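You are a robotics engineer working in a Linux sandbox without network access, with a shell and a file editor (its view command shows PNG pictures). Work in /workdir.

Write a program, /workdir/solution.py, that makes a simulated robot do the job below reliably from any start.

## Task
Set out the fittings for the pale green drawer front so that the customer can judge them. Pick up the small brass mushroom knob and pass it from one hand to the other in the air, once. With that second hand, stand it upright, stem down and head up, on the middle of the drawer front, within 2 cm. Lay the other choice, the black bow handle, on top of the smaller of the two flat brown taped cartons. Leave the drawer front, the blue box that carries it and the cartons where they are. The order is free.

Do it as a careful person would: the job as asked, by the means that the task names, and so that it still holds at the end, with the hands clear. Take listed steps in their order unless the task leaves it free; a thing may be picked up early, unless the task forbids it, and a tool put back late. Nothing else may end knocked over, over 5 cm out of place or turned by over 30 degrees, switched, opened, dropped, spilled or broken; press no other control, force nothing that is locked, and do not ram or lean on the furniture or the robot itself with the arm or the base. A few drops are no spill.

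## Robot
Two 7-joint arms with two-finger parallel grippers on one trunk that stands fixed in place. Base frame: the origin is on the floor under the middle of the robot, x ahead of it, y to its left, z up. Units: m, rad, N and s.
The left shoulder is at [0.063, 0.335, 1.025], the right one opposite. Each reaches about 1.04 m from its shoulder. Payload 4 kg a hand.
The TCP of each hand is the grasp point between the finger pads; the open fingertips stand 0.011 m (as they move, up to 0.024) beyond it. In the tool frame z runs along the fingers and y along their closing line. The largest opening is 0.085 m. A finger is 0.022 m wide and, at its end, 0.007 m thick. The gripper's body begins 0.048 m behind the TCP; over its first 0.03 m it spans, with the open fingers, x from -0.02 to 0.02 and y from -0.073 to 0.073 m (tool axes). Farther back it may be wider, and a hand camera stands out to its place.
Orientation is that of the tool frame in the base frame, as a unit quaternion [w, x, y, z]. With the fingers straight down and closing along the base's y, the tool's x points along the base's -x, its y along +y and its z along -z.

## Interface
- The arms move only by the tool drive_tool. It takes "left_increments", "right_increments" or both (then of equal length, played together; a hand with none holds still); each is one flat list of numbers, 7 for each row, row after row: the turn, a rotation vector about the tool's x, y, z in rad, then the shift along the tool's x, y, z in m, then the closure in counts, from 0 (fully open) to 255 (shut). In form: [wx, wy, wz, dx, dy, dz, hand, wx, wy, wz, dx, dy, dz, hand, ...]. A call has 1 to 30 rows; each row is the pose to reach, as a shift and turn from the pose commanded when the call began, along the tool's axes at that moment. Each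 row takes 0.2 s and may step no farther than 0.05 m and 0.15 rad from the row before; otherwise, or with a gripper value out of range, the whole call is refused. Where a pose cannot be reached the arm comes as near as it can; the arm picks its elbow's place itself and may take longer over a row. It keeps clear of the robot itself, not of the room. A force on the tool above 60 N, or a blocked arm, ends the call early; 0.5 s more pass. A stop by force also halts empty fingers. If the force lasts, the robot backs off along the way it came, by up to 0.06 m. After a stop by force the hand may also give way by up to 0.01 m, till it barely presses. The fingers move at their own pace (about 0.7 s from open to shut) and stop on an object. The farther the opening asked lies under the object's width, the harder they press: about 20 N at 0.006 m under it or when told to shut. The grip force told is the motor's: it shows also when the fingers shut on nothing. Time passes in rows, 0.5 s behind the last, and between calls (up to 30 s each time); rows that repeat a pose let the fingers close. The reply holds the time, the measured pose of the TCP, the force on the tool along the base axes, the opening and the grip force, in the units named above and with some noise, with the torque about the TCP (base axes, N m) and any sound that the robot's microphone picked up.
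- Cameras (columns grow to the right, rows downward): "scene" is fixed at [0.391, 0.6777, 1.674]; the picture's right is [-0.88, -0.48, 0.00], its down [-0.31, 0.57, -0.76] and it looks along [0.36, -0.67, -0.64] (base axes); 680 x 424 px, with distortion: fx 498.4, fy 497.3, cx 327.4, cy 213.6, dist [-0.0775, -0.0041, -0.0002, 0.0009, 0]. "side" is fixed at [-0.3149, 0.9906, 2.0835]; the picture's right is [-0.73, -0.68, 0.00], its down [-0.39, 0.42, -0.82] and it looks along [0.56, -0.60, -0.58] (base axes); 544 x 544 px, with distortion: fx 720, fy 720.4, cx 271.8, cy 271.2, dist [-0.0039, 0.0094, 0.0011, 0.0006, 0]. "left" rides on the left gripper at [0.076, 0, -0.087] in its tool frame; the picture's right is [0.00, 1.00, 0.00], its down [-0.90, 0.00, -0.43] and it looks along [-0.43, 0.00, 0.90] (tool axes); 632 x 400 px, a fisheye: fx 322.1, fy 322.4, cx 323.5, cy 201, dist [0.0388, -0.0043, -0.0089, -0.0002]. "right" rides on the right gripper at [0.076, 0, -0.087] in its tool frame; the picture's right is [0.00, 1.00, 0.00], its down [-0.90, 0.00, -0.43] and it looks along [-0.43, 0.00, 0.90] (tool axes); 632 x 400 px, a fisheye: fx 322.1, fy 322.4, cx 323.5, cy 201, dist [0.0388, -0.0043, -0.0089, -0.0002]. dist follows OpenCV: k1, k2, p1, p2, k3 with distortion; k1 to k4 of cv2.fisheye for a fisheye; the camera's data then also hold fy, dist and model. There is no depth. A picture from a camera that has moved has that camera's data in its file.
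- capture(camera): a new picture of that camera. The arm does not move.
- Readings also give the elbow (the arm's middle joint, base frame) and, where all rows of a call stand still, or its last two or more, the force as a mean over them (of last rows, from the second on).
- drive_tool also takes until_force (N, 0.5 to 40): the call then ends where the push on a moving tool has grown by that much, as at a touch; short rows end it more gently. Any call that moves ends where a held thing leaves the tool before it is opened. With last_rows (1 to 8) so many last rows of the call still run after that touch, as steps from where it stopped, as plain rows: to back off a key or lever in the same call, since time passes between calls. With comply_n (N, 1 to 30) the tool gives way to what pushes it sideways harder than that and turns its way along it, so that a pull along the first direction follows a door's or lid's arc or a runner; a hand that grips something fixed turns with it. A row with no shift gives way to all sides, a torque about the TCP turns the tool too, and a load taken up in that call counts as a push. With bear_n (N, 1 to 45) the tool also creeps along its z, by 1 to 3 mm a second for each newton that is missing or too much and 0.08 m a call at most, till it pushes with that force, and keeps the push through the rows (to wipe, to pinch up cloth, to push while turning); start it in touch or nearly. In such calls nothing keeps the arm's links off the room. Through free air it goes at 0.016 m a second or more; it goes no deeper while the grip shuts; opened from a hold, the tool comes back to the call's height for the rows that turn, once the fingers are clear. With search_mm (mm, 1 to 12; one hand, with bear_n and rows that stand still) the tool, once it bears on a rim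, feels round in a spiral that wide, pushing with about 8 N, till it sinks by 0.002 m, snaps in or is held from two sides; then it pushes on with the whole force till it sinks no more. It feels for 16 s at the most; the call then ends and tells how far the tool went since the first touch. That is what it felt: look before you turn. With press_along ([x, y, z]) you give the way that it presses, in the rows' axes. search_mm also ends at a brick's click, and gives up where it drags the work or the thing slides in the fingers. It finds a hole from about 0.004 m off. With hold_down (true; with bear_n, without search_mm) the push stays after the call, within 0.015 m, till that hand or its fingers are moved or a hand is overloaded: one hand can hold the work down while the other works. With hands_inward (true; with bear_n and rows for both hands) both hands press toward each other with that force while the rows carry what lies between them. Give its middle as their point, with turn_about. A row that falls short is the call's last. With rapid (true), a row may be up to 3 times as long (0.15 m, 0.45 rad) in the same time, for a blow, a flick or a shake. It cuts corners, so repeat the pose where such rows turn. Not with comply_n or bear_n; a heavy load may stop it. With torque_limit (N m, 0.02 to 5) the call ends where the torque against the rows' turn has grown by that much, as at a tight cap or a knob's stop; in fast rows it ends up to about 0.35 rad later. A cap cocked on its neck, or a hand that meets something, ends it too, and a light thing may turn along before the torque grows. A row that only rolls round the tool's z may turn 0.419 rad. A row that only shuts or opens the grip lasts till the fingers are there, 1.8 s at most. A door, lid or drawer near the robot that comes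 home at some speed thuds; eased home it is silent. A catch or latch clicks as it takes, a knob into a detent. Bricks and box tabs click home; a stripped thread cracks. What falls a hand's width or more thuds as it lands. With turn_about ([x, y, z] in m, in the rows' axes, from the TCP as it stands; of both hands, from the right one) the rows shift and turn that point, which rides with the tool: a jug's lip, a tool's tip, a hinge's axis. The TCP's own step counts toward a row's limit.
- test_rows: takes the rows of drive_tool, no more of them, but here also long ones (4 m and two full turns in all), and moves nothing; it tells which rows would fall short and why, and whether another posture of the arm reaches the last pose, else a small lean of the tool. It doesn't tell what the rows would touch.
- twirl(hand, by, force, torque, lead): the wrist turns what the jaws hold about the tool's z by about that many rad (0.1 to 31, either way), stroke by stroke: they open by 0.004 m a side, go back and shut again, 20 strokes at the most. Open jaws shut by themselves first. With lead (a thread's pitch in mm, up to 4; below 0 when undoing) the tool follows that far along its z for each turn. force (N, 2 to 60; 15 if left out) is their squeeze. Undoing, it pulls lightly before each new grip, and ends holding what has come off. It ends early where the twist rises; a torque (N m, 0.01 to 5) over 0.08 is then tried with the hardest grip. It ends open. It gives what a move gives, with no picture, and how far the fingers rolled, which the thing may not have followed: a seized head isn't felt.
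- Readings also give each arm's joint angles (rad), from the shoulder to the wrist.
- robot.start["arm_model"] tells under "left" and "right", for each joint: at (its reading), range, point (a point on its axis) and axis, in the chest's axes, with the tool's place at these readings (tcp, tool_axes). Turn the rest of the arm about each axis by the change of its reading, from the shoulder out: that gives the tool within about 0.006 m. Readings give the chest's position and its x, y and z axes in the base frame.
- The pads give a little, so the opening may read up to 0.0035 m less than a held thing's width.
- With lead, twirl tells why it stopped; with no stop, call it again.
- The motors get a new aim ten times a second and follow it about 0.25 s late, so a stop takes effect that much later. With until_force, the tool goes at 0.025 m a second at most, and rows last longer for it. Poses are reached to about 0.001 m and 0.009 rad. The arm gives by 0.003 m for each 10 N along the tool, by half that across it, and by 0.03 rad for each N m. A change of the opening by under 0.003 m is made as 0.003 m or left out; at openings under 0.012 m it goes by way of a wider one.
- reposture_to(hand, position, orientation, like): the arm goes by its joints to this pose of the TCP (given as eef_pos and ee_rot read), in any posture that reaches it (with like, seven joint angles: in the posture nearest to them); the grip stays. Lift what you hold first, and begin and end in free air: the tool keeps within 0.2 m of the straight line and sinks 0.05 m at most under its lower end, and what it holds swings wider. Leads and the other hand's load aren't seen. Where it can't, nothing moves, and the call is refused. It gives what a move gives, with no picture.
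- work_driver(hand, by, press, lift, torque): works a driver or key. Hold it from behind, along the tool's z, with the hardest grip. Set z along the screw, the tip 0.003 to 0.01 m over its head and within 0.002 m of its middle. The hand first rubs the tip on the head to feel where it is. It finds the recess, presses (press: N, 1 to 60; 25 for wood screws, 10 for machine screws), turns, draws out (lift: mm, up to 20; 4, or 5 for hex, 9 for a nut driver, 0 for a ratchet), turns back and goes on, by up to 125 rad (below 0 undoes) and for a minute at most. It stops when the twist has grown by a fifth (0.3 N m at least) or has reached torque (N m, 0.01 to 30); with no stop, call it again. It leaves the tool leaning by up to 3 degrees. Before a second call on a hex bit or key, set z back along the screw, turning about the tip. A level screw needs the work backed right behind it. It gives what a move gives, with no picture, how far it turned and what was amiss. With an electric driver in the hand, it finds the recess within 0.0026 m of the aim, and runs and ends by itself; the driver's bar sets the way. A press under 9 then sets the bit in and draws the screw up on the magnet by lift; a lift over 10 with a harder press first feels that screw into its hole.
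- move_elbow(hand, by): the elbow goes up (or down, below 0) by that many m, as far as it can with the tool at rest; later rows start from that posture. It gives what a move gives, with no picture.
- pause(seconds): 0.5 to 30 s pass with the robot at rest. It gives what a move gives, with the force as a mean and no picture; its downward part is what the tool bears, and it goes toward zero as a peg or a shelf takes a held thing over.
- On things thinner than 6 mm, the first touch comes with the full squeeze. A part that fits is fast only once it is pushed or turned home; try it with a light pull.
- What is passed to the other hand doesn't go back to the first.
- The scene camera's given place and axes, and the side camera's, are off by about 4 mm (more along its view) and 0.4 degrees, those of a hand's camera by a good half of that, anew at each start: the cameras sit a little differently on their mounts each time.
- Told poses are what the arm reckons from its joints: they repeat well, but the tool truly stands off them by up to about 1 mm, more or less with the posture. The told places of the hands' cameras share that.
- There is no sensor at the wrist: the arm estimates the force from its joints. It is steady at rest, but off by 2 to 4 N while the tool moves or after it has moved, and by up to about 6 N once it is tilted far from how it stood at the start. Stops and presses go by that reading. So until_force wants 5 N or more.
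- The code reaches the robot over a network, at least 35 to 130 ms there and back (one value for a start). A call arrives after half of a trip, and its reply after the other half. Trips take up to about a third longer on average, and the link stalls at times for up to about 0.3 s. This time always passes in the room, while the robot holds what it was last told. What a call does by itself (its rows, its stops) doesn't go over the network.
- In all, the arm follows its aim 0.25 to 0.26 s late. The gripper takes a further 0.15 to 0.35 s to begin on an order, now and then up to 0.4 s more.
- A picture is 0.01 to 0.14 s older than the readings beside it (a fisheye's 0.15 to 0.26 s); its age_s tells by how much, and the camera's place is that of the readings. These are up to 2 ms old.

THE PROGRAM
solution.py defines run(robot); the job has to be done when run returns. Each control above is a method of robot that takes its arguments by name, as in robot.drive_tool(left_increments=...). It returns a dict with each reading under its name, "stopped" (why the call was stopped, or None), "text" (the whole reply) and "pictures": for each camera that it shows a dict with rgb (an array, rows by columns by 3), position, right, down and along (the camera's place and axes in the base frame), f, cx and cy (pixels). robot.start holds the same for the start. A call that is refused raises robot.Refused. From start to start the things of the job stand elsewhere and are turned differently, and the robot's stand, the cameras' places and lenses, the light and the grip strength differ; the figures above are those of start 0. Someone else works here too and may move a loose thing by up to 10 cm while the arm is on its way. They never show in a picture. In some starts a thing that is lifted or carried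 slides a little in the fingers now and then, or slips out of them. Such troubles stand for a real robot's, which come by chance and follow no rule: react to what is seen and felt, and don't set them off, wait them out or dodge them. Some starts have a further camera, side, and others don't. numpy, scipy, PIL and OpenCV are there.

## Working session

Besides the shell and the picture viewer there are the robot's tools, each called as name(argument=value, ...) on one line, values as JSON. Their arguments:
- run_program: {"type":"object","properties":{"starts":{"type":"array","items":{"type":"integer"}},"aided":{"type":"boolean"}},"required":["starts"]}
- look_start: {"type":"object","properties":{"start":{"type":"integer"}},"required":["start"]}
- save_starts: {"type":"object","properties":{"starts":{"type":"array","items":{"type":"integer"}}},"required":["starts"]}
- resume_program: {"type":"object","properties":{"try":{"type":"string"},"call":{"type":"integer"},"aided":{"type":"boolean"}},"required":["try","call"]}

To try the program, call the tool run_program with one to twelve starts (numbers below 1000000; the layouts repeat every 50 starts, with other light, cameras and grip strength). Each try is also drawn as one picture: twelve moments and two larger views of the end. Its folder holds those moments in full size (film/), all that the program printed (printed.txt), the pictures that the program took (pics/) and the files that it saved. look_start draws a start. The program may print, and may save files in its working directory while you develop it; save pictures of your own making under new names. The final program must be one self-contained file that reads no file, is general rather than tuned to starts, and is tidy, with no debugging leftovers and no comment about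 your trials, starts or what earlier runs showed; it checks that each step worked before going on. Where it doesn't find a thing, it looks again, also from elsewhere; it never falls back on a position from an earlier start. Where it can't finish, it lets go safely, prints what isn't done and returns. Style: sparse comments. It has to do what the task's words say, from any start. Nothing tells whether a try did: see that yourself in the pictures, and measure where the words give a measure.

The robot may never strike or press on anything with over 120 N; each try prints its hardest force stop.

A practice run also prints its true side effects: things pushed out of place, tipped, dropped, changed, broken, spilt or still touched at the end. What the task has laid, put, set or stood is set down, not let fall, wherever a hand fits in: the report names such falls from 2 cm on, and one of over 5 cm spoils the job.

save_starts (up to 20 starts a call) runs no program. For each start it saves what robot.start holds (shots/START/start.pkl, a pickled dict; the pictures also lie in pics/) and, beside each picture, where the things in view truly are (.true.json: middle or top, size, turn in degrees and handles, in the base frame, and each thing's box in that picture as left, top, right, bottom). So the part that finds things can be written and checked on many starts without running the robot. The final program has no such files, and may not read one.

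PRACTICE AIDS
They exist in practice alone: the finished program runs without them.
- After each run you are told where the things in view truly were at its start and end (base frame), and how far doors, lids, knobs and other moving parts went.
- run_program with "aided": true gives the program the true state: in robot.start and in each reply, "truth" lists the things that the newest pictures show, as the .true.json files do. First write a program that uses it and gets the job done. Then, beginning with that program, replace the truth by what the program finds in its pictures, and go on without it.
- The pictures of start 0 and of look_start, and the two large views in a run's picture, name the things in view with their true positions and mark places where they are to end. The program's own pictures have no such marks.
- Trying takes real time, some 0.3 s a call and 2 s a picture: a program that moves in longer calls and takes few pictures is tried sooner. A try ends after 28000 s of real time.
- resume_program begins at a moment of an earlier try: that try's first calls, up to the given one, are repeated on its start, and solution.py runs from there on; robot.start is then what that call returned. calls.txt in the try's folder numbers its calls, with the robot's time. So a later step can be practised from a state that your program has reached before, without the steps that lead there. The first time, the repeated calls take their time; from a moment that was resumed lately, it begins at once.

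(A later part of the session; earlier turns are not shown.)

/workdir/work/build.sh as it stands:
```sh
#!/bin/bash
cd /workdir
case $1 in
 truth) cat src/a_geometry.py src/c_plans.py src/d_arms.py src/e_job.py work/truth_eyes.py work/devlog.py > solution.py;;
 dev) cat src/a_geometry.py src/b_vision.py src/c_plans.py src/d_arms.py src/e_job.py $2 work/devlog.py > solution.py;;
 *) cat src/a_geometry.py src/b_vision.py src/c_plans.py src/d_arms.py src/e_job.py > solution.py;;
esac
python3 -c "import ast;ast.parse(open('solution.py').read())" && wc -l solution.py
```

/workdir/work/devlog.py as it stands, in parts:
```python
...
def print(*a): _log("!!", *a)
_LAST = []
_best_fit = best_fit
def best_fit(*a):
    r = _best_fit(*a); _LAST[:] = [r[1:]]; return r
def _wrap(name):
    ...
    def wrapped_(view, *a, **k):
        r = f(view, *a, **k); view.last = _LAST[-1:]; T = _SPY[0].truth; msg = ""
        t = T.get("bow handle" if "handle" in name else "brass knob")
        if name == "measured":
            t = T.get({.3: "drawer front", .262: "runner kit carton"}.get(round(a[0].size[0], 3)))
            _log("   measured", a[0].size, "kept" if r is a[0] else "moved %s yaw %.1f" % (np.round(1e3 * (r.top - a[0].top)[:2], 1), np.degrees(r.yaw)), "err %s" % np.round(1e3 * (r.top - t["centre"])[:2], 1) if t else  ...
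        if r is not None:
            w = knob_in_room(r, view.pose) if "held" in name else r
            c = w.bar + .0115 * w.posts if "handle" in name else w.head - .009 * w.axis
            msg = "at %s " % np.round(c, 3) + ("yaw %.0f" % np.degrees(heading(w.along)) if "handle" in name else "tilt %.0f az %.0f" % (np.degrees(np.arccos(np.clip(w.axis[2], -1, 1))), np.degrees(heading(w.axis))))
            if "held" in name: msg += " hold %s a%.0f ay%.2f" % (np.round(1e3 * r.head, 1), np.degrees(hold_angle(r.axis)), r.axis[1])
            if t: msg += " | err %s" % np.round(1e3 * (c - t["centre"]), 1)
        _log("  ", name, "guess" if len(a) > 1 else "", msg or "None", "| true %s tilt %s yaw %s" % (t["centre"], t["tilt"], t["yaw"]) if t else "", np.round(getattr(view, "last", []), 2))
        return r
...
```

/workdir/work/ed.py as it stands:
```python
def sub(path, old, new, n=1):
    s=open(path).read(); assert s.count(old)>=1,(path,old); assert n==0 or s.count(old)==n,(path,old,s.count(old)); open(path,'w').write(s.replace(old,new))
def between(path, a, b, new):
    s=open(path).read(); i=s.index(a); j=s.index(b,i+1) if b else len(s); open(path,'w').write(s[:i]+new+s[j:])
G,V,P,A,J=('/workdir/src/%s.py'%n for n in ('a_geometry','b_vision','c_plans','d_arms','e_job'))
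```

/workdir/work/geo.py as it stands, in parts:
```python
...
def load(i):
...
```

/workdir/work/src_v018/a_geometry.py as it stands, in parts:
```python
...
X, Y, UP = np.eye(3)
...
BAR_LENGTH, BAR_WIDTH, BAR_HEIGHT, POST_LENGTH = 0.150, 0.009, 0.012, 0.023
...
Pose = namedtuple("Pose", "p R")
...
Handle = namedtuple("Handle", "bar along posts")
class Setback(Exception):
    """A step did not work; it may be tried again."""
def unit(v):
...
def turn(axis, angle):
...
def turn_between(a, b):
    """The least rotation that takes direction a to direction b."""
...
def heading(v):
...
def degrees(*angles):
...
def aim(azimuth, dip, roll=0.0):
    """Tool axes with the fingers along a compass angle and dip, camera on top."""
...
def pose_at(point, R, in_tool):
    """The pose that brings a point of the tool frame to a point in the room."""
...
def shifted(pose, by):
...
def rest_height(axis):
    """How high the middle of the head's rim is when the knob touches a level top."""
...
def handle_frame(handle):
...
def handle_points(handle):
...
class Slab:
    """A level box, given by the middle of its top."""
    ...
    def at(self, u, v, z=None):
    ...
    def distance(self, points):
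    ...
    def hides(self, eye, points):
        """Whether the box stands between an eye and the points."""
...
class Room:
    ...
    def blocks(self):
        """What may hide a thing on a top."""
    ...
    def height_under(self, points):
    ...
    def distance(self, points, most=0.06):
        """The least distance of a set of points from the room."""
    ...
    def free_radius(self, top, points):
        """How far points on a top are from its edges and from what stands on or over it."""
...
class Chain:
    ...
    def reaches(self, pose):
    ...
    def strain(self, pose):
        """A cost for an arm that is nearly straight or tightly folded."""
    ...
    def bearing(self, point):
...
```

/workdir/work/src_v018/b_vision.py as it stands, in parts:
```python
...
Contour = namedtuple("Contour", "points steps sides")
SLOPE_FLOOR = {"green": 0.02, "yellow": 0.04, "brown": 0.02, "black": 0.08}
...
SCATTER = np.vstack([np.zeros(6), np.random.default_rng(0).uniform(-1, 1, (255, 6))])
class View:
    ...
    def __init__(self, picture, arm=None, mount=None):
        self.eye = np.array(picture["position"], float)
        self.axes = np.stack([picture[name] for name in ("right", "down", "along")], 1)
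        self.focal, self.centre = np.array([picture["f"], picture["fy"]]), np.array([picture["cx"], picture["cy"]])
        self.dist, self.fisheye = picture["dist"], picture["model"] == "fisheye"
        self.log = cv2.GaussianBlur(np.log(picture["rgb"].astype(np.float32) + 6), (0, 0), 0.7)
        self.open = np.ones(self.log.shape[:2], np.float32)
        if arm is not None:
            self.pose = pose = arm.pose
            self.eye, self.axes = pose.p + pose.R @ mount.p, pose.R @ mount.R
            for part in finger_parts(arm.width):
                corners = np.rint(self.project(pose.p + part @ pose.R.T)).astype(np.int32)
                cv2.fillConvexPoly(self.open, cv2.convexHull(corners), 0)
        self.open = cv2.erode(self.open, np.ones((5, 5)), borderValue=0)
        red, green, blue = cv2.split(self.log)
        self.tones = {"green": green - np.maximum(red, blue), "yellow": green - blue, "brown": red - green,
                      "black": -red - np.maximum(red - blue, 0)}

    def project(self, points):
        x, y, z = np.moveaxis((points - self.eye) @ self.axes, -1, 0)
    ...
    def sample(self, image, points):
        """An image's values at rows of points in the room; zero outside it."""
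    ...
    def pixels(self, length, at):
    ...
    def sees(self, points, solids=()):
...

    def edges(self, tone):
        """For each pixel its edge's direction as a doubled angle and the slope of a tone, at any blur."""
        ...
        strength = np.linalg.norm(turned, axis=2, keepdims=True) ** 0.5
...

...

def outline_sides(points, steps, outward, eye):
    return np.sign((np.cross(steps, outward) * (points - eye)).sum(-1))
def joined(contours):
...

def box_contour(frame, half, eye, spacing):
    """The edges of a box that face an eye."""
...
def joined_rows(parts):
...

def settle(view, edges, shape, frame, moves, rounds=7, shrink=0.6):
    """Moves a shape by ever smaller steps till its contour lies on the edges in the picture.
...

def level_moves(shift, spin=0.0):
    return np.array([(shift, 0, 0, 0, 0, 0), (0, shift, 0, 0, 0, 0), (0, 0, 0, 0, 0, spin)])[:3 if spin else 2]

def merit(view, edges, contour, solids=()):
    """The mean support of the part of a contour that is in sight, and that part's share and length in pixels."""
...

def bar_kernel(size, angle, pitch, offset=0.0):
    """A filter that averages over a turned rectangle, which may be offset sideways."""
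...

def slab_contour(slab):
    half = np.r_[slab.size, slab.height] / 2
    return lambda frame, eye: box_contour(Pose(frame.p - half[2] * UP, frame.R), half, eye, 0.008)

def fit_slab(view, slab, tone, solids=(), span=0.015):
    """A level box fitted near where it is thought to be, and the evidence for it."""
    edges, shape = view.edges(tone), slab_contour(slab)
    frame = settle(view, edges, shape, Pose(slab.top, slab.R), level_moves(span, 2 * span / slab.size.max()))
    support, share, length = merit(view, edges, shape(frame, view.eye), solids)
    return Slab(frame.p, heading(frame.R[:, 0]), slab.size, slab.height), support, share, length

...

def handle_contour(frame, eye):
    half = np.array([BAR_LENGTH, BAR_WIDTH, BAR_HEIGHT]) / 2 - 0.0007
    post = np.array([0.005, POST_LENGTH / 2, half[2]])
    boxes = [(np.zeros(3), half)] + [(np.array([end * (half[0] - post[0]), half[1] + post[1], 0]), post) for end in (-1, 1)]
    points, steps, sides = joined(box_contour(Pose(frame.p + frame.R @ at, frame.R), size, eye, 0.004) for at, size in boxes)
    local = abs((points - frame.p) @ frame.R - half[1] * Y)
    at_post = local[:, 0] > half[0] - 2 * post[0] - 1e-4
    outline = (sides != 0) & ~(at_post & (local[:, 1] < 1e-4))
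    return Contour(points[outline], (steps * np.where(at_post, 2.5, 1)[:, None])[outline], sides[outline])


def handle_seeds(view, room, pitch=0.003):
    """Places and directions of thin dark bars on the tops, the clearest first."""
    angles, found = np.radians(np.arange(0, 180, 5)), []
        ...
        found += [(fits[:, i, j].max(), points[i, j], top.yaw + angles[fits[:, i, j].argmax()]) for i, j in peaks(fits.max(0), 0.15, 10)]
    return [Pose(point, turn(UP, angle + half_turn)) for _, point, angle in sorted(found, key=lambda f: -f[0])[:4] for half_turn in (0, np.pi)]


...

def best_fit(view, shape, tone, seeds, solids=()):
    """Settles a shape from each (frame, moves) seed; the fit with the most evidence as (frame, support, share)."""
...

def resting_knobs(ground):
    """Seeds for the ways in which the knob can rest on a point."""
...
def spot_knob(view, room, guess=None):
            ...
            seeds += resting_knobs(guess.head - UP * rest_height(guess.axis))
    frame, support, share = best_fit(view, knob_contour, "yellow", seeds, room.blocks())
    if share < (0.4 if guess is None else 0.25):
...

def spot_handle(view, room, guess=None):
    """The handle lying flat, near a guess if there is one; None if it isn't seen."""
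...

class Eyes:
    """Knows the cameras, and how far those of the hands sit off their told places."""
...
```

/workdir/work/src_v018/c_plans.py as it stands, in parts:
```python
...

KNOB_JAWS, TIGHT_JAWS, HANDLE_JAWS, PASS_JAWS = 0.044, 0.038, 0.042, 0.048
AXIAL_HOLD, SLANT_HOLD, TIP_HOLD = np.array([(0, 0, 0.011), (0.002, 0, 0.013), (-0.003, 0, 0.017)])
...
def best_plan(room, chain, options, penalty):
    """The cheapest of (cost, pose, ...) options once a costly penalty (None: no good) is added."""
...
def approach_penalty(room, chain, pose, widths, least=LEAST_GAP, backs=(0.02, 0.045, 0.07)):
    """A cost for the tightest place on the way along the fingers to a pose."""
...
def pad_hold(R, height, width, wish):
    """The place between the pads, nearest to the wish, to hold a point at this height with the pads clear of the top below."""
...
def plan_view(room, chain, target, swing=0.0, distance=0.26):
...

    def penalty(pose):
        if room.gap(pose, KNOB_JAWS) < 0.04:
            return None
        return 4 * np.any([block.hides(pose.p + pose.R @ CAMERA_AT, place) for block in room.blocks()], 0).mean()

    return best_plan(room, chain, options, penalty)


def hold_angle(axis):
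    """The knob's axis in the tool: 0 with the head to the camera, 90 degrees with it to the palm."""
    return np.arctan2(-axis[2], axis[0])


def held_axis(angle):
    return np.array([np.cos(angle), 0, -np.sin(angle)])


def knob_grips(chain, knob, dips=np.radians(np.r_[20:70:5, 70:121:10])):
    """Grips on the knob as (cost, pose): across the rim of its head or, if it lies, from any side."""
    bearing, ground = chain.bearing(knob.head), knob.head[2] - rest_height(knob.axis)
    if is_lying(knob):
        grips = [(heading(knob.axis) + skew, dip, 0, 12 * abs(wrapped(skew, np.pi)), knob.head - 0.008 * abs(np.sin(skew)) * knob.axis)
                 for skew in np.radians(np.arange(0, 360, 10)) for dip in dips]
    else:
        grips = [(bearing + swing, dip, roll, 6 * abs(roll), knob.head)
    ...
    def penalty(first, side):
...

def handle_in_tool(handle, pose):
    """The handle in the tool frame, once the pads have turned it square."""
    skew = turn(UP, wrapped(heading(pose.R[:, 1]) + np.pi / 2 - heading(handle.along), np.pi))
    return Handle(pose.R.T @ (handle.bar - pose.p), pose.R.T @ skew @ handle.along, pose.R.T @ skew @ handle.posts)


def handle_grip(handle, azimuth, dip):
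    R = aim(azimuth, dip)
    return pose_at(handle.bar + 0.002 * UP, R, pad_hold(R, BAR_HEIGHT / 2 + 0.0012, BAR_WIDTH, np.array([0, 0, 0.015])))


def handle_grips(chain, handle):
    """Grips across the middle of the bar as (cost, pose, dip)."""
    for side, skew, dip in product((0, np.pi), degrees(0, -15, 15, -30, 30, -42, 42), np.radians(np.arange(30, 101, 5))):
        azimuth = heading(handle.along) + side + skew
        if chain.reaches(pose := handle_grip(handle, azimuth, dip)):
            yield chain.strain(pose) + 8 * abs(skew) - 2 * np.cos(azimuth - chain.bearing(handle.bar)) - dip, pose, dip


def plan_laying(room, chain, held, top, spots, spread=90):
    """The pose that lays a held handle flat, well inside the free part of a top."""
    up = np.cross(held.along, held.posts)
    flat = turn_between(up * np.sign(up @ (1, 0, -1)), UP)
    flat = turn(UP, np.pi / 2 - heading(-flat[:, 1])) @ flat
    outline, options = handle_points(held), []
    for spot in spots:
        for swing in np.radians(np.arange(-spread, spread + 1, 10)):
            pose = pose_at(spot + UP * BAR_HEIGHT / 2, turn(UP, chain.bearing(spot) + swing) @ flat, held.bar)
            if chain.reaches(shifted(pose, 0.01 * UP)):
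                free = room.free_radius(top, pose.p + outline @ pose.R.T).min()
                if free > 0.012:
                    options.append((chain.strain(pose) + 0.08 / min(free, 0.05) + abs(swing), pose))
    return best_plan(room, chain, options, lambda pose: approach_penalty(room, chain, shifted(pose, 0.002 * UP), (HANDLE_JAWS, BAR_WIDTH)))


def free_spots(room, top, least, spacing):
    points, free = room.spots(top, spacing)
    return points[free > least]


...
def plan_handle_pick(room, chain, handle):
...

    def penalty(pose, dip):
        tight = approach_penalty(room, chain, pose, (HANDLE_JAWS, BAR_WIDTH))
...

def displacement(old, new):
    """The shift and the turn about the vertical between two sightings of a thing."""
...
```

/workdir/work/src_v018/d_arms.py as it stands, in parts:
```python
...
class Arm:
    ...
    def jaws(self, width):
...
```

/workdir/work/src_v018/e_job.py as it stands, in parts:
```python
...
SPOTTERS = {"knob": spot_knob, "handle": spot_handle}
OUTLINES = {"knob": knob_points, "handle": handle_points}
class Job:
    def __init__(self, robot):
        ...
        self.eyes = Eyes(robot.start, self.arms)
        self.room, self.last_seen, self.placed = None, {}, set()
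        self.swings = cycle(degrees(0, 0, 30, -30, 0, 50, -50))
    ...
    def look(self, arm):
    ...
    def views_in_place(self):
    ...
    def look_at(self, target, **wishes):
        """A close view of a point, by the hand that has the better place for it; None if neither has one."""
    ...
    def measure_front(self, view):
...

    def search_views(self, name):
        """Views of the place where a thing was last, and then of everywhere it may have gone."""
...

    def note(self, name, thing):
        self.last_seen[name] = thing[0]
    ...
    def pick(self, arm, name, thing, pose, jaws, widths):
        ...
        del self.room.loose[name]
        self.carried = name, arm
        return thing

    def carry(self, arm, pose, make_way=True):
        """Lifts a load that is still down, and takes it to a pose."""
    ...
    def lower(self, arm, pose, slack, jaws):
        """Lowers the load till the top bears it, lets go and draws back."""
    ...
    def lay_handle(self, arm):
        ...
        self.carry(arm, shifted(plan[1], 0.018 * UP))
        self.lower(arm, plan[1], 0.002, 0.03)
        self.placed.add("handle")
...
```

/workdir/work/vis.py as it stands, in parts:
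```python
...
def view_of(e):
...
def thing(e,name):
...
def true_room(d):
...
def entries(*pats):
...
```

```bash
cd /workdir/work; cat > e31.py <<'E'
from ed import *
# --- vision: several views per fit
sub(V,'''                      "black": -red - np.maximum(red - blue, 0)}
''','''                      "black": -red - np.maximum(red - blue, 0)}
        self.edge_maps = {}
''')
between(V,'    def edges(self, tone):','def outline_sides','''    def sharp_edges(self, tone):
        """For each pixel its edge's direction as a doubled angle, and the slope of a tone."""
        gx, gy = (cv2.Sobel(self.log, -1, *order) / 8 for order in ((1, 0), (0, 1)))
        turned = np.dstack([(gx * gx - gy * gy).mean(2), (2 * gx * gy).mean(2)])
        strength = np.linalg.norm(turned, axis=2, keepdims=True) ** 0.5
        slope = np.dstack([cv2.Sobel(self.tones[tone], -1, *order) / 8 for order in ((1, 0), (0, 1))])
        slope /= np.linalg.norm(slope, axis=2, keepdims=True) + SLOPE_FLOOR[tone]
        return np.dstack([turned / (strength * (strength + 0.04) + 1e-9), slope]) * self.open[..., None]

    def edges(self, tone, blur=0):
        blur = np.sqrt(2) ** round(2 * np.log2(blur)) if blur > 0.5 else 0
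        if (tone, blur) not in self.edge_maps:
            self.edge_maps[tone, blur] = cv2.GaussianBlur(self.edges(tone), (0, 0), blur) if blur else self.sharp_edges(tone)
        return self.edge_maps[tone, blur]

    def support(self, edges, contour, copies):
        """How well each point of moved copies of a contour lies on an edge; and its length in pixels."""
        along = self.project(contour.points + contour.steps / 2) - self.project(contour.points - contour.steps / 2)
        lengths = np.linalg.norm(along, axis=-1) + 1e-9
        x, y = along[:, 1] / lengths, -along[:, 0] / lengths
        wanted = np.stack([x * x - y * y, 2 * x * y, x * contour.sides, y * contour.sides], -1)
        return (self.sample(edges, copies) * wanted).sum(-1), lengths


''')
between(V,'def settle(','def level_moves','''def settle(views, shape, tone, frame, moves, rounds=7):
    """Moves a shape by ever smaller steps till its contour lies on the edges in the pictures.

    Each row of moves is a shift and a turn in which, and by about which, the frame may be off.
    """
    for scale in 0.6 ** np.arange(rounds):
        steps = scale * SCATTER[:, :len(moves)] @ moves
        turns, scores = Rotation.from_rotvec(steps[:, 3:]).as_matrix(), 0
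        for view in views:
            contour = shape(frame, view.eye)
            copies = frame.p + steps[:, None, :3] + (contour.points - frame.p) @ turns.transpose(0, 2, 1)
            blur = view.pixels(0.2 * scale * np.linalg.norm(moves[:, :3], axis=1).max(), frame.p)
            support, lengths = view.support(view.edges(tone, blur), contour, copies)
            scores = scores + support @ lengths
        best = steps[np.argsort(scores)[-3:]].mean(0)
        frame = Pose(frame.p + best[:3], Rotation.from_rotvec(best[3:]).as_matrix() @ frame.R)
    return frame


''')
between(V,'def merit(','def bar_kernel','''def merit(views, shape, tone, frame, solids=()):
    """The mean support of the part of a contour that is in sight, and that part's share and length in pixels."""
    parts = []
    for view in views:
        contour = shape(frame, view.eye)
        support, lengths = view.support(view.edges(tone), contour, contour.points[None])
        parts.append((support[0], lengths, lengths * view.sees(contour.points, solids)))
    support, lengths, seen = joined_rows(parts)
    return support @ seen / (seen.sum() + 1e-9), seen.sum() / lengths.sum(), seen.sum()


''')
between(V,'    edges, shape = view.edges(tone), slab_contour(slab)','    return Slab(frame.p','''    shape = slab_contour(slab)
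    frame = settle([view], shape, tone, Pose(slab.top, slab.R), level_moves(span, 2 * span / slab.size.max()))
    support, share, length = merit([view], shape, tone, frame, solids)
''')
between(V,'def handle_contour','def handle_seeds','''def handle_contour(frame, eye):
    """The handle's outline as an eye sees it; its ends count more than the plain bar."""
    eye, (length, width, height) = frame.R.T @ (eye - frame.p), np.array([BAR_LENGTH, BAR_WIDTH, BAR_HEIGHT]) - 0.0014
    boxes = [Slab((0, 0, height / 2), 0, (length, width), height, rounding=0.0003)]
    boxes += [Slab((end * (length / 2 - 0.005), (width + POST_LENGTH) / 2, height / 2), 0, (0.01, POST_LENGTH), height, rounding=0.0003)
              for end in (-1, 1)]
    points, steps, sides = joined(slab_contour(box, 0.004)(Pose(box.top, box.R), eye) for box in boxes)
    outline = (sides != 0) & ~np.any([box.hides(eye, 2 * points - eye) for box in boxes], 0)
    steps = steps * np.where(abs(points[:, :1]) > length / 2 - 0.0101, 2.5, 1)
    return Contour(frame.p + points[outline] @ frame.R.T, steps[outline] @ frame.R.T, sides[outline])


''')
sub(V,'def slab_contour(slab):','def slab_contour(slab, spacing=0.008):')
sub(V,'half, eye, 0.008)','half, eye, spacing)')
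sub(V,'def handle_seeds','def dark_bars')
sub(V,'''    return [Pose(point, turn(UP, angle + half_turn)) for _, point, angle in sorted(found, key=lambda f: -f[0])[:4] for half_turn in (0, np.pi)]
''','''    return [Pose(point, turn(UP, angle)) for _, point, angle in sorted(found, key=lambda f: -f[0])[:4]]


def level_handles(bar, eye):
    """Seeds for the ways in which the handle can rest on a top: flat, on its posts or on its back."""
    for roll in degrees(0, 90, 180, 270):
        R = bar.R @ turn(X, roll)
        rise = -handle_points(Handle(np.zeros(3), R[:, 0], R[:, 1]))[:, 2].min() - BAR_HEIGHT / 2
        yield Pose(bar.p + (eye - bar.p) * rise / (eye - bar.p)[2], R), level_moves(0.012, 0.08)


def leaning_handles(bars, views):
    """Seeds for a handle at any slope: a bar of the first view, at the depth and slope that the views agree on."""
    eye, found = views[0].eye, []
    slides, depths, slopes = np.mgrid[-0.06:0.061:0.01, 0.6:1.41:0.02, -1.2:1.21:0.08].reshape(3, -1, 1)
    stations = np.linspace(-0.6, 0.6, 21)[:, None] * BAR_LENGTH
    weights = np.where(abs(stations[:, 0]) < BAR_LENGTH / 2, 1, -2)
    darks = [cv2.GaussianBlur(np.minimum(cv2.morphologyEx(view.tones["black"], cv2.MORPH_TOPHAT, np.ones((31, 31))), 0.7) * view.open,
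                              (0, 0), 3) for view in views]
    for bar in bars:
        along, middles = bar.R[:, 0], eye + depths * (bar.p + slides * bar.R[:, 0] - eye)
        ways = along * np.cos(slopes) + unit(np.cross(along, np.cross(bar.p - eye, along))) * np.sin(slopes)
        lines = middles[:, None] + stations * ways[:, None]
        scores = sum(view.sample(dark, lines) @ weights for view, dark in zip(views, darks))
        found.append((scores.max(), Pose(middles[scores.argmax()], turn_between(X, ways[scores.argmax()]))))
    for _, (middle, R) in sorted(found, key=lambda f: -f[0])[:2]:
        moves = np.diag([0.01, 0.006, 0.006, 0.5, 0.1, 0.1]) @ np.kron(np.eye(2), R.T)
        yield from ((Pose(middle, R @ turn(X, roll)), moves) for roll in np.radians(np.arange(0, 360, 45)))
''')
between(V,'def best_fit(','def resting_knobs','''def best_fit(views, shape, tone, seeds, solids=()):
    """Settles a shape from each (frame, moves) seed; the fit with the most evidence as (frame, support, share)."""
    def fitted(frame, moves, scale, rounds):
        frame = settle(views, shape, tone, frame, scale * moves, rounds)
        support, share, length = merit(views, shape, tone, frame, solids)
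        return (support - 0.35) * length, frame, moves, support, share

    rough = sorted((fitted(frame, moves, 1, 3) for frame, moves in seeds), key=lambda fit: -fit[0])
    fine = [fitted(frame, moves, 0.4, 6) for _, frame, moves, _, _ in rough[:4]]
    _, frame, _, support, share = max(fine, key=lambda fit: fit[0], default=(0, None, 0, 0, 0))
    return frame, support, share


''')
sub(V,'best_fit(view, knob_contour','best_fit([view], knob_contour',2)
between(V,'def spot_handle(','class Eyes','''def spot_handle(view, room, guess=None, second=None):
    """The handle, near a guess if there is one; None if it isn't seen. One that leans takes a second view."""
    def fit(seeds):
        return best_fit(views, handle_contour, "black", seeds, room.blocks())

    views = [view, second] if second else [view]
    if guess is not None:
        frame, support, share = fit([(handle_frame(guess), level_moves(0.012, 0.08))])
        clear = support > 0.7 and share > 0.3
    else:
        bars = dark_bars(view, room)
        frame, support, share = fit([seed for bar in bars for seed in level_handles(bar, view.eye)])
        if second and (leaning := fit(leaning_handles(bars, views)))[1] > support + 0.15:
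            frame, support, share = leaning
        clear = support > 0.9 and share > 0.65 or support > 1.15 and share > 0.45
    if not clear or room.distance(frame.p + np.linspace(-0.07, 0.07, 9)[:, None] * frame.R[:, 0]) < -0.003:
        return None
    return Handle(frame.p, frame.R[:, 0], frame.R[:, 1])


''')
E
python3 e31.py; cat > t34.py <<'E'
from vis import *
_bf=best_fit; LOG=[]
def best_fit(*a):
    r=_bf(*a); LOG.append(np.round(r[1:],2)); return r
def desc(h,t):
    if h is None: return 'None'
    c=h.bar+.0115*h.posts
    return 'err %s slope %.0f posts_z %.2f'%(np.round(1e3*(c-t['centre']),1),np.degrees(np.arcsin(h.along[2])),h.posts[2])
if __name__=='__main__':
  es=[e for e in entries('018_start16') if 80<e['n']<125 and e['camera']=='right' and thing(e,'bow handle')]
  room=true_room(es[0]['run'])
  vs=[view_of(e) for e in es[:10]]
  for e,v,v2 in zip(es,vs,vs[3:]+vs[:3]):
    t=thing(e,'bow handle'); LOG.clear(); t0=time.time(); h=spot_handle(v,room); t1=time.time(); h2=spot_handle(v,room,None,v2)
    print(e['n'],desc(h,t),'|',desc(h2,t),np.array(LOG).tolist(),'%.1f %.1f'%(t1-t0,time.time()-t1))
E
OMP_NUM_THREADS=1 python3 t34.py
```

```text
83 err [0.5 0.8 0. ] slope 0 posts_z -1.00 | err [0.4 0.9 0. ] slope 0 posts_z -1.00 [] 1.1 1.8
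86 err [-0.1  0.6  0. ] slope 0 posts_z -1.00 | err [-0.1  0.8  0. ] slope 0 posts_z -1.00 [] 1.0 1.9
87 err [-0.1  0.5  0. ] slope 0 posts_z -1.00 | err [-0.2  0.7  0. ] slope 0 posts_z -1.00 [] 1.1 1.9
91 err [0.7 1.1 0. ] slope 0 posts_z -1.00 | err [-0.   0.9  0. ] slope 0 posts_z -1.00 [] 1.1 1.9
93 err [-0.1  1.1  0. ] slope 0 posts_z -1.00 | err [-1.4  1.4  0. ] slope 0 posts_z -1.00 [] 1.1 1.9
96 err [-0.3  1.   0. ] slope 0 posts_z -1.00 | err [-0.5  0.6  0. ] slope 0 posts_z -1.00 [] 1.1 1.8
97 err [-0.5  0.8  0. ] slope 0 posts_z -1.00 | err [0.4 0.5 0. ] slope 0 posts_z -1.00 [] 1.0 1.9
101 err [-1.3  1.7  0. ] slope 0 posts_z -1.00 | err [-1.3  1.3  0. ] slope 0 posts_z -1.00 [] 1.1 1.8
103 err [-0.8  0.4  0. ] slope 0 posts_z -1.00 | err [-0.5  0.4  0. ] slope 0 posts_z -1.00 [] 1.1 1.9
106 err [ 0.9 -0.1  0. ] slope 0 posts_z -1.00 | err [0.5 0.3 0. ] slope 0 posts_z -1.00 [] 1.1 1.8
```

```bash
cd /workdir/work; cat > e32.py <<'E'
from ed import *
sub(P,'KNOB_JAWS, TIGHT_JAWS, HANDLE_JAWS, PASS_JAWS = 0.044, 0.038, 0.042, 0.048','KNOB_JAWS, TIGHT_JAWS, PASS_JAWS, HANDLE_JAWS, LAYING_JAWS = 0.044, 0.038, 0.048, 0.042, 0.03')
between(P,'def handle_in_tool','def free_spots','''def handle_in_tool(handle, pose):
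    """The handle in the tool frame, once the pads have turned it square."""
    along = unit(pose.R.T @ handle.along * (1, 0, 1))
    posts = turn_between(pose.R.T @ handle.along, along) @ pose.R.T @ handle.posts
    sides = np.array([Y, -Y, np.cross(along, Y), np.cross(Y, along)])
    return Handle(pose.R.T @ (handle.bar - pose.p), along, sides[(sides @ posts).argmax()])


def handle_grips(room, chain, handle):
    """Grips across the middle of the bar as (cost, pose), with its ends clear of the hand."""
    height = max(handle.bar[2] - room.height_under(handle.bar), BAR_WIDTH / 2)
    for side, skew, dip in product((0, np.pi), degrees(0, -15, 15, -30, 30, -42, 42), np.radians(np.arange(30, 101, 5))):
        azimuth = heading(handle.along) + side + skew
        R = aim(azimuth, dip)
        pose = pose_at(handle.bar + 0.002 * UP, R, pad_hold(R, height + 0.0012, BAR_WIDTH, 0.015 * UP))
        x, _, z = handle_points(handle_in_tool(handle, pose)).T
        if chain.reaches(pose) and not np.any((abs(x) < 0.024) & (z < -0.035)):
            yield chain.strain(pose) + 8 * abs(skew) - 2 * np.cos(azimuth - chain.bearing(handle.bar)) - dip, pose


def plan_laying(room, chain, held, top, spots, spread=90):
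    """The pose that lays a held handle well inside the free part of a top; one held posts down is tipped on its side."""
    up = np.cross(held.along, Y)
    up *= np.sign(up @ (1, 0, -1))
    flat = turn_between(up, UP)
    flat = turn(X, 0.45 * (held.posts @ up < -0.5)) @ turn(UP, np.pi / 2 - heading(-flat[:, 1])) @ flat
    outline, options = handle_points(held), []
    height = -((outline - held.bar) @ flat[2]).min()
    for spot in spots:
        for swing in np.radians(np.arange(-spread, spread + 1, 10)):
            pose = pose_at(spot + UP * height, turn(UP, chain.bearing(spot) + swing) @ flat, held.bar)
            if chain.reaches(shifted(pose, 0.01 * UP)):
                free = room.free_radius(top, pose.p + outline @ pose.R.T).min()
                if free > 0.012:
                    options.append((chain.strain(pose) + 0.08 / min(free, 0.05) + abs(swing), pose))
    return best_plan(room, chain, options, lambda pose: approach_penalty(room, chain, shifted(pose, 0.002 * UP), (LAYING_JAWS, BAR_WIDTH)))


''')
between(P,'    def penalty(pose, dip):','def displacement','''    def penalty(pose):
        tight = approach_penalty(room, chain, pose, (HANDLE_JAWS, BAR_WIDTH))
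        if tight is None:
            return None
        held = handle_in_tool(handle, pose)
        slant = round(np.degrees(hold_angle(held.along)) % 180 / 5)
        if slant not in laying:
            plan = plan_laying(room, chain, held, room.small, spots, 50)
            laying[slant] = min(plan[0], 9) if plan else 9
        return tight + laying[slant]

    return best_plan(room, chain, list(handle_grips(room, chain, handle)), penalty)


def footprint(thing):
    """A box round a loose thing, to keep the hands off it."""
    if isinstance(thing, Knob):
        return Slab(thing.head + UP * (0.03 - rest_height(thing.axis)), 0, (0.042, 0.042), 0.03)
    R = turn(UP, heading(thing.along))
    low, high = np.percentile(handle_points(thing) @ R, (0, 100), axis=0)
    return Slab(R @ np.r_[(low + high)[:2] / 2, high[2] + 0.002], heading(thing.along), (high - low)[:2], (high - low)[2] + 0.008)


''')
between(J,'    def search_views(self','    def note(self','''    def examine(self, name, place, swing, hint=None):
        """A close view of a place and what it shows of a thing; a fallen handle is seen from two sides."""
        room, spot = self.room, SPOTTERS[name]
        view = self.look_at(place, swing=swing)
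        if view is None:
            return None, hint
        self.measure_front(view)
        if name == "handle" and name in self.lifted - self.placed:
            return view, spot(view, room, second=self.look_at(place, swing=swing + (0.7 if swing <= 0 else -0.7)))
        return view, spot(view, room) or hint and spot(view, room, hint)

    def sightings(self, name):
        """Looks where a thing was last, then from where the cameras are, then everywhere it may have gone."""
        room, last = self.room, self.last_seen.get(name)
        if last is not None:
            yield self.examine(name, last, next(self.swings))
        for view in self.views_in_place():
            yield None, SPOTTERS[name](view, room)
        places = [top.at(u * top.size[0], v * top.size[1]) + 0.01 * UP for top, us, vs in (
            (room.front, [0], [0]), (room.small, [0, 0.35], [-0.28, 0.28]), (room.large, [-0.4], [-0.25, 0.25]),
            (room.counter, [-0.25, 0.2], [-0.2, 0.3]), (room.oven, [-0.28], [-0.25, 0.25])) for u in us for v in vs]
        first = last if last is not None else (room.small if name == "knob" else room.counter).top
        for place in sorted(places, key=lambda place: np.linalg.norm(place - first)):
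            yield self.examine(name, place, next(self.swings))

    def search(self, name):
        """Finds a thing; one that is seen from afar or only in part gets a closer look."""
        room = self.room
        room.loose.pop(name, None)
        for view, thing in self.sightings(name):
            if thing and not (view and np.linalg.norm(thing[0] - view.eye) < 0.35
                              and view.sees(OUTLINES[name](thing), room.blocks()).mean() > 0.7):
                room.loose[name] = footprint(thing)
                _, thing = self.examine(name, thing[0] - 0.005 * UP, 0, thing)
                del room.loose[name]
            if thing:
                self.note(name, thing)
                return thing
        raise Setback(f"the {name} was not found")

''')
sub(J,'self.room, self.last_seen, self.placed = None, {}, set()','self.room, self.last_seen, self.lifted, self.placed = None, {}, set(), set()')
sub(J,'''        self.carried = name, arm
        return thing''','''        self.carried = name, arm
        self.lifted.add(name)
        return thing''')
sub(J,'self.lower(arm, plan[1], 0.002, 0.03)','self.lower(arm, plan[1], 0.002, LAYING_JAWS)')
sub(V,'''    if not clear or room.distance(frame.p + np.linspace(-0.07, 0.07, 9)[:, None] * frame.R[:, 0]) < -0.003:
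        return None
    return Handle(frame.p, frame.R[:, 0], frame.R[:, 1])
''','''    if not clear:
        return None
    bar = frame.p + np.linspace(-0.07, 0.07, 9)[:, None] * frame.R[:, 0]
    return Handle(frame.p, frame.R[:, 0], frame.R[:, 1]) if min(block.distance(bar).min() for block in room.blocks()) > -0.003 else None
''')
sub('/workdir/work/devlog.py','''("yaw %.0f" % np.degrees(heading(w.along)) if''','''("yaw %.0f slope %.0f pz %.1f" % (np.degrees(heading(w.along)), np.degrees(np.arcsin(w.along[2])), w.posts[2]) if''')
sub('/workdir/work/devlog.py','''r = _best_fit(*a); _LAST[:] = [r[1:]]; return r''','''r = _best_fit(*a); _LAST.append(r[1:]); return r''')
sub('/workdir/work/devlog.py','''r = f(view, *a, **k); view.last = _LAST[-1:];''','''_LAST.clear(); r = f(view, *a, **k); view.last = np.round(_LAST, 2).tolist();''')
sub('/workdir/work/devlog.py','''np.round(getattr(view, "last", []), 2))''','''view.last)''')
E
python3 e32.py
cat > drop_handle.py <<'E'


# DEV: drops the handle once at an awkward place, then only the handle is dealt with
_DROPS = [(-0.02, -0.285, 0), (-0.03, -0.275, 35), (-0.11, -0.22, 0), (-0.15, -0.25, 10), (-0.05, -0.30, -30), (-0.09, -0.27, 20),
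          (-0.13, -0.17, -10), (0.0, -0.265, 45), (-0.19, -0.27, 0), (-0.06, -0.31, 50), (-0.08, -0.15, 25), (-0.23, -0.16, 30)]
_lay = Job.lay_handle
def _lay_once(self, arm):
    if getattr(self, "dropped", False): return _lay(self, arm)
    room = self.room; n = _PICK[min(_PICK, key=lambda k: np.hypot(k[0] - self.first[0], k[1] - self.first[1]))]
    u, v, swing = _DROPS[n]
    plan = plan_laying(room, arm.chain, self.held, room.small, free_spots(room, room.small, 0.03, 0.015))
    if plan is None: return _lay(self, arm)
    R = turn(UP, np.radians(swing)) @ plan[1].R
    self.carry(arm, pose_at(room.front.at(u, v, 1.012), R, self.held.bar))
    self.dropped = True; print("DROP", n, _DROPS[n])
    arm.jaws(0.042); self.robot.pause(seconds=1.0)
    raise Setback("dropped on purpose")
Job.lay_handle = _lay_once
_note = Job.note
def _n(self, name, thing):
    if name == "handle" and not hasattr(self, "first"): self.first = thing[0]
    _note(self, name, thing)
Job.note = _n
Job.knob_step = lambda self: True
E
python3 - <<'E'
from geo import load
S=[7,8,10,15,17,19,25,27,30,36,37,41]
open('/workdir/work/drop_handle.py','a').write('_PICK = %r\n'%{tuple(load(s)[1]['bow handle']['centre'][:2]):i for i,s in enumerate(S)})
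E
OMP_NUM_THREADS=1 python3 offline.py "[0,1,2,12,16,23,29,42]" h; ./build.sh dev work/drop_handle.py
```

```text
0 H r0.55 rel -10 az -42 dip 55 roll  0 st0.393 gap 8.5 | lay ('az  16 dip 54 roll  0 st0.717 gap 8.5', array([ 0.014, -0.175]), np.float64(2.6)) [0. 0.]
1 H r0.70 rel  18 az   5 dip 45 roll  0 st0.499 gap 8.4 | lay ('az  10 dip 45 roll  0 st0.683 gap 8.4', array([ 0.027, -0.175]), np.float64(2.0)) [0. 0.]
2 H r0.44 rel -62 az -50 dip 55 roll  0 st0.407 gap 8.5 | lay ('az   8 dip 54 roll  0 st0.693 gap 8.5', array([ 0.029, -0.204]), np.float64(1.9)) [1. 0.]
12 H r0.77 rel -83 az -70 dip 45 roll  0 st0.721 gap 8.4 | lay ('az  10 dip 45 roll  0 st0.683 gap 8.4', array([ 0.027, -0.175]), np.float64(2.0)) [0. 0.]
16 H r0.51 rel  12 az -14 dip 55 roll  0 st0.353 gap 8.5 | lay ('az  20 dip 54 roll  0 st0.701 gap 8.5', array([ 0.014, -0.191]), np.float64(2.7)) [0. 0.]
23 H r0.71 rel  62 az  10 dip 29 roll  0 st0.460 gap 7.9 | lay ('az  11 dip 30 roll  0 st0.688 gap 7.9', array([ 0.024, -0.176]), np.float64(2.1)) [0. 0.]
29 H r0.55 rel  73 az -21 dip 95 roll  0 st0.585 gap 9.1 | lay ('az -33 dip 95 roll  0 st0.684 gap 9.1', array([ 0.039, -0.203]), np.float64(1.7)) [1. 0.]
42 H r0.41 rel  47 az-134 dip 44 roll  0 st0.595 gap 8.4 | lay ('az  13 dip 45 roll  0 st0.669 gap 8.4', array([ 0.027, -0.175]), np.float64(1.9)) [1. 0.]
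1866 solution.py
```

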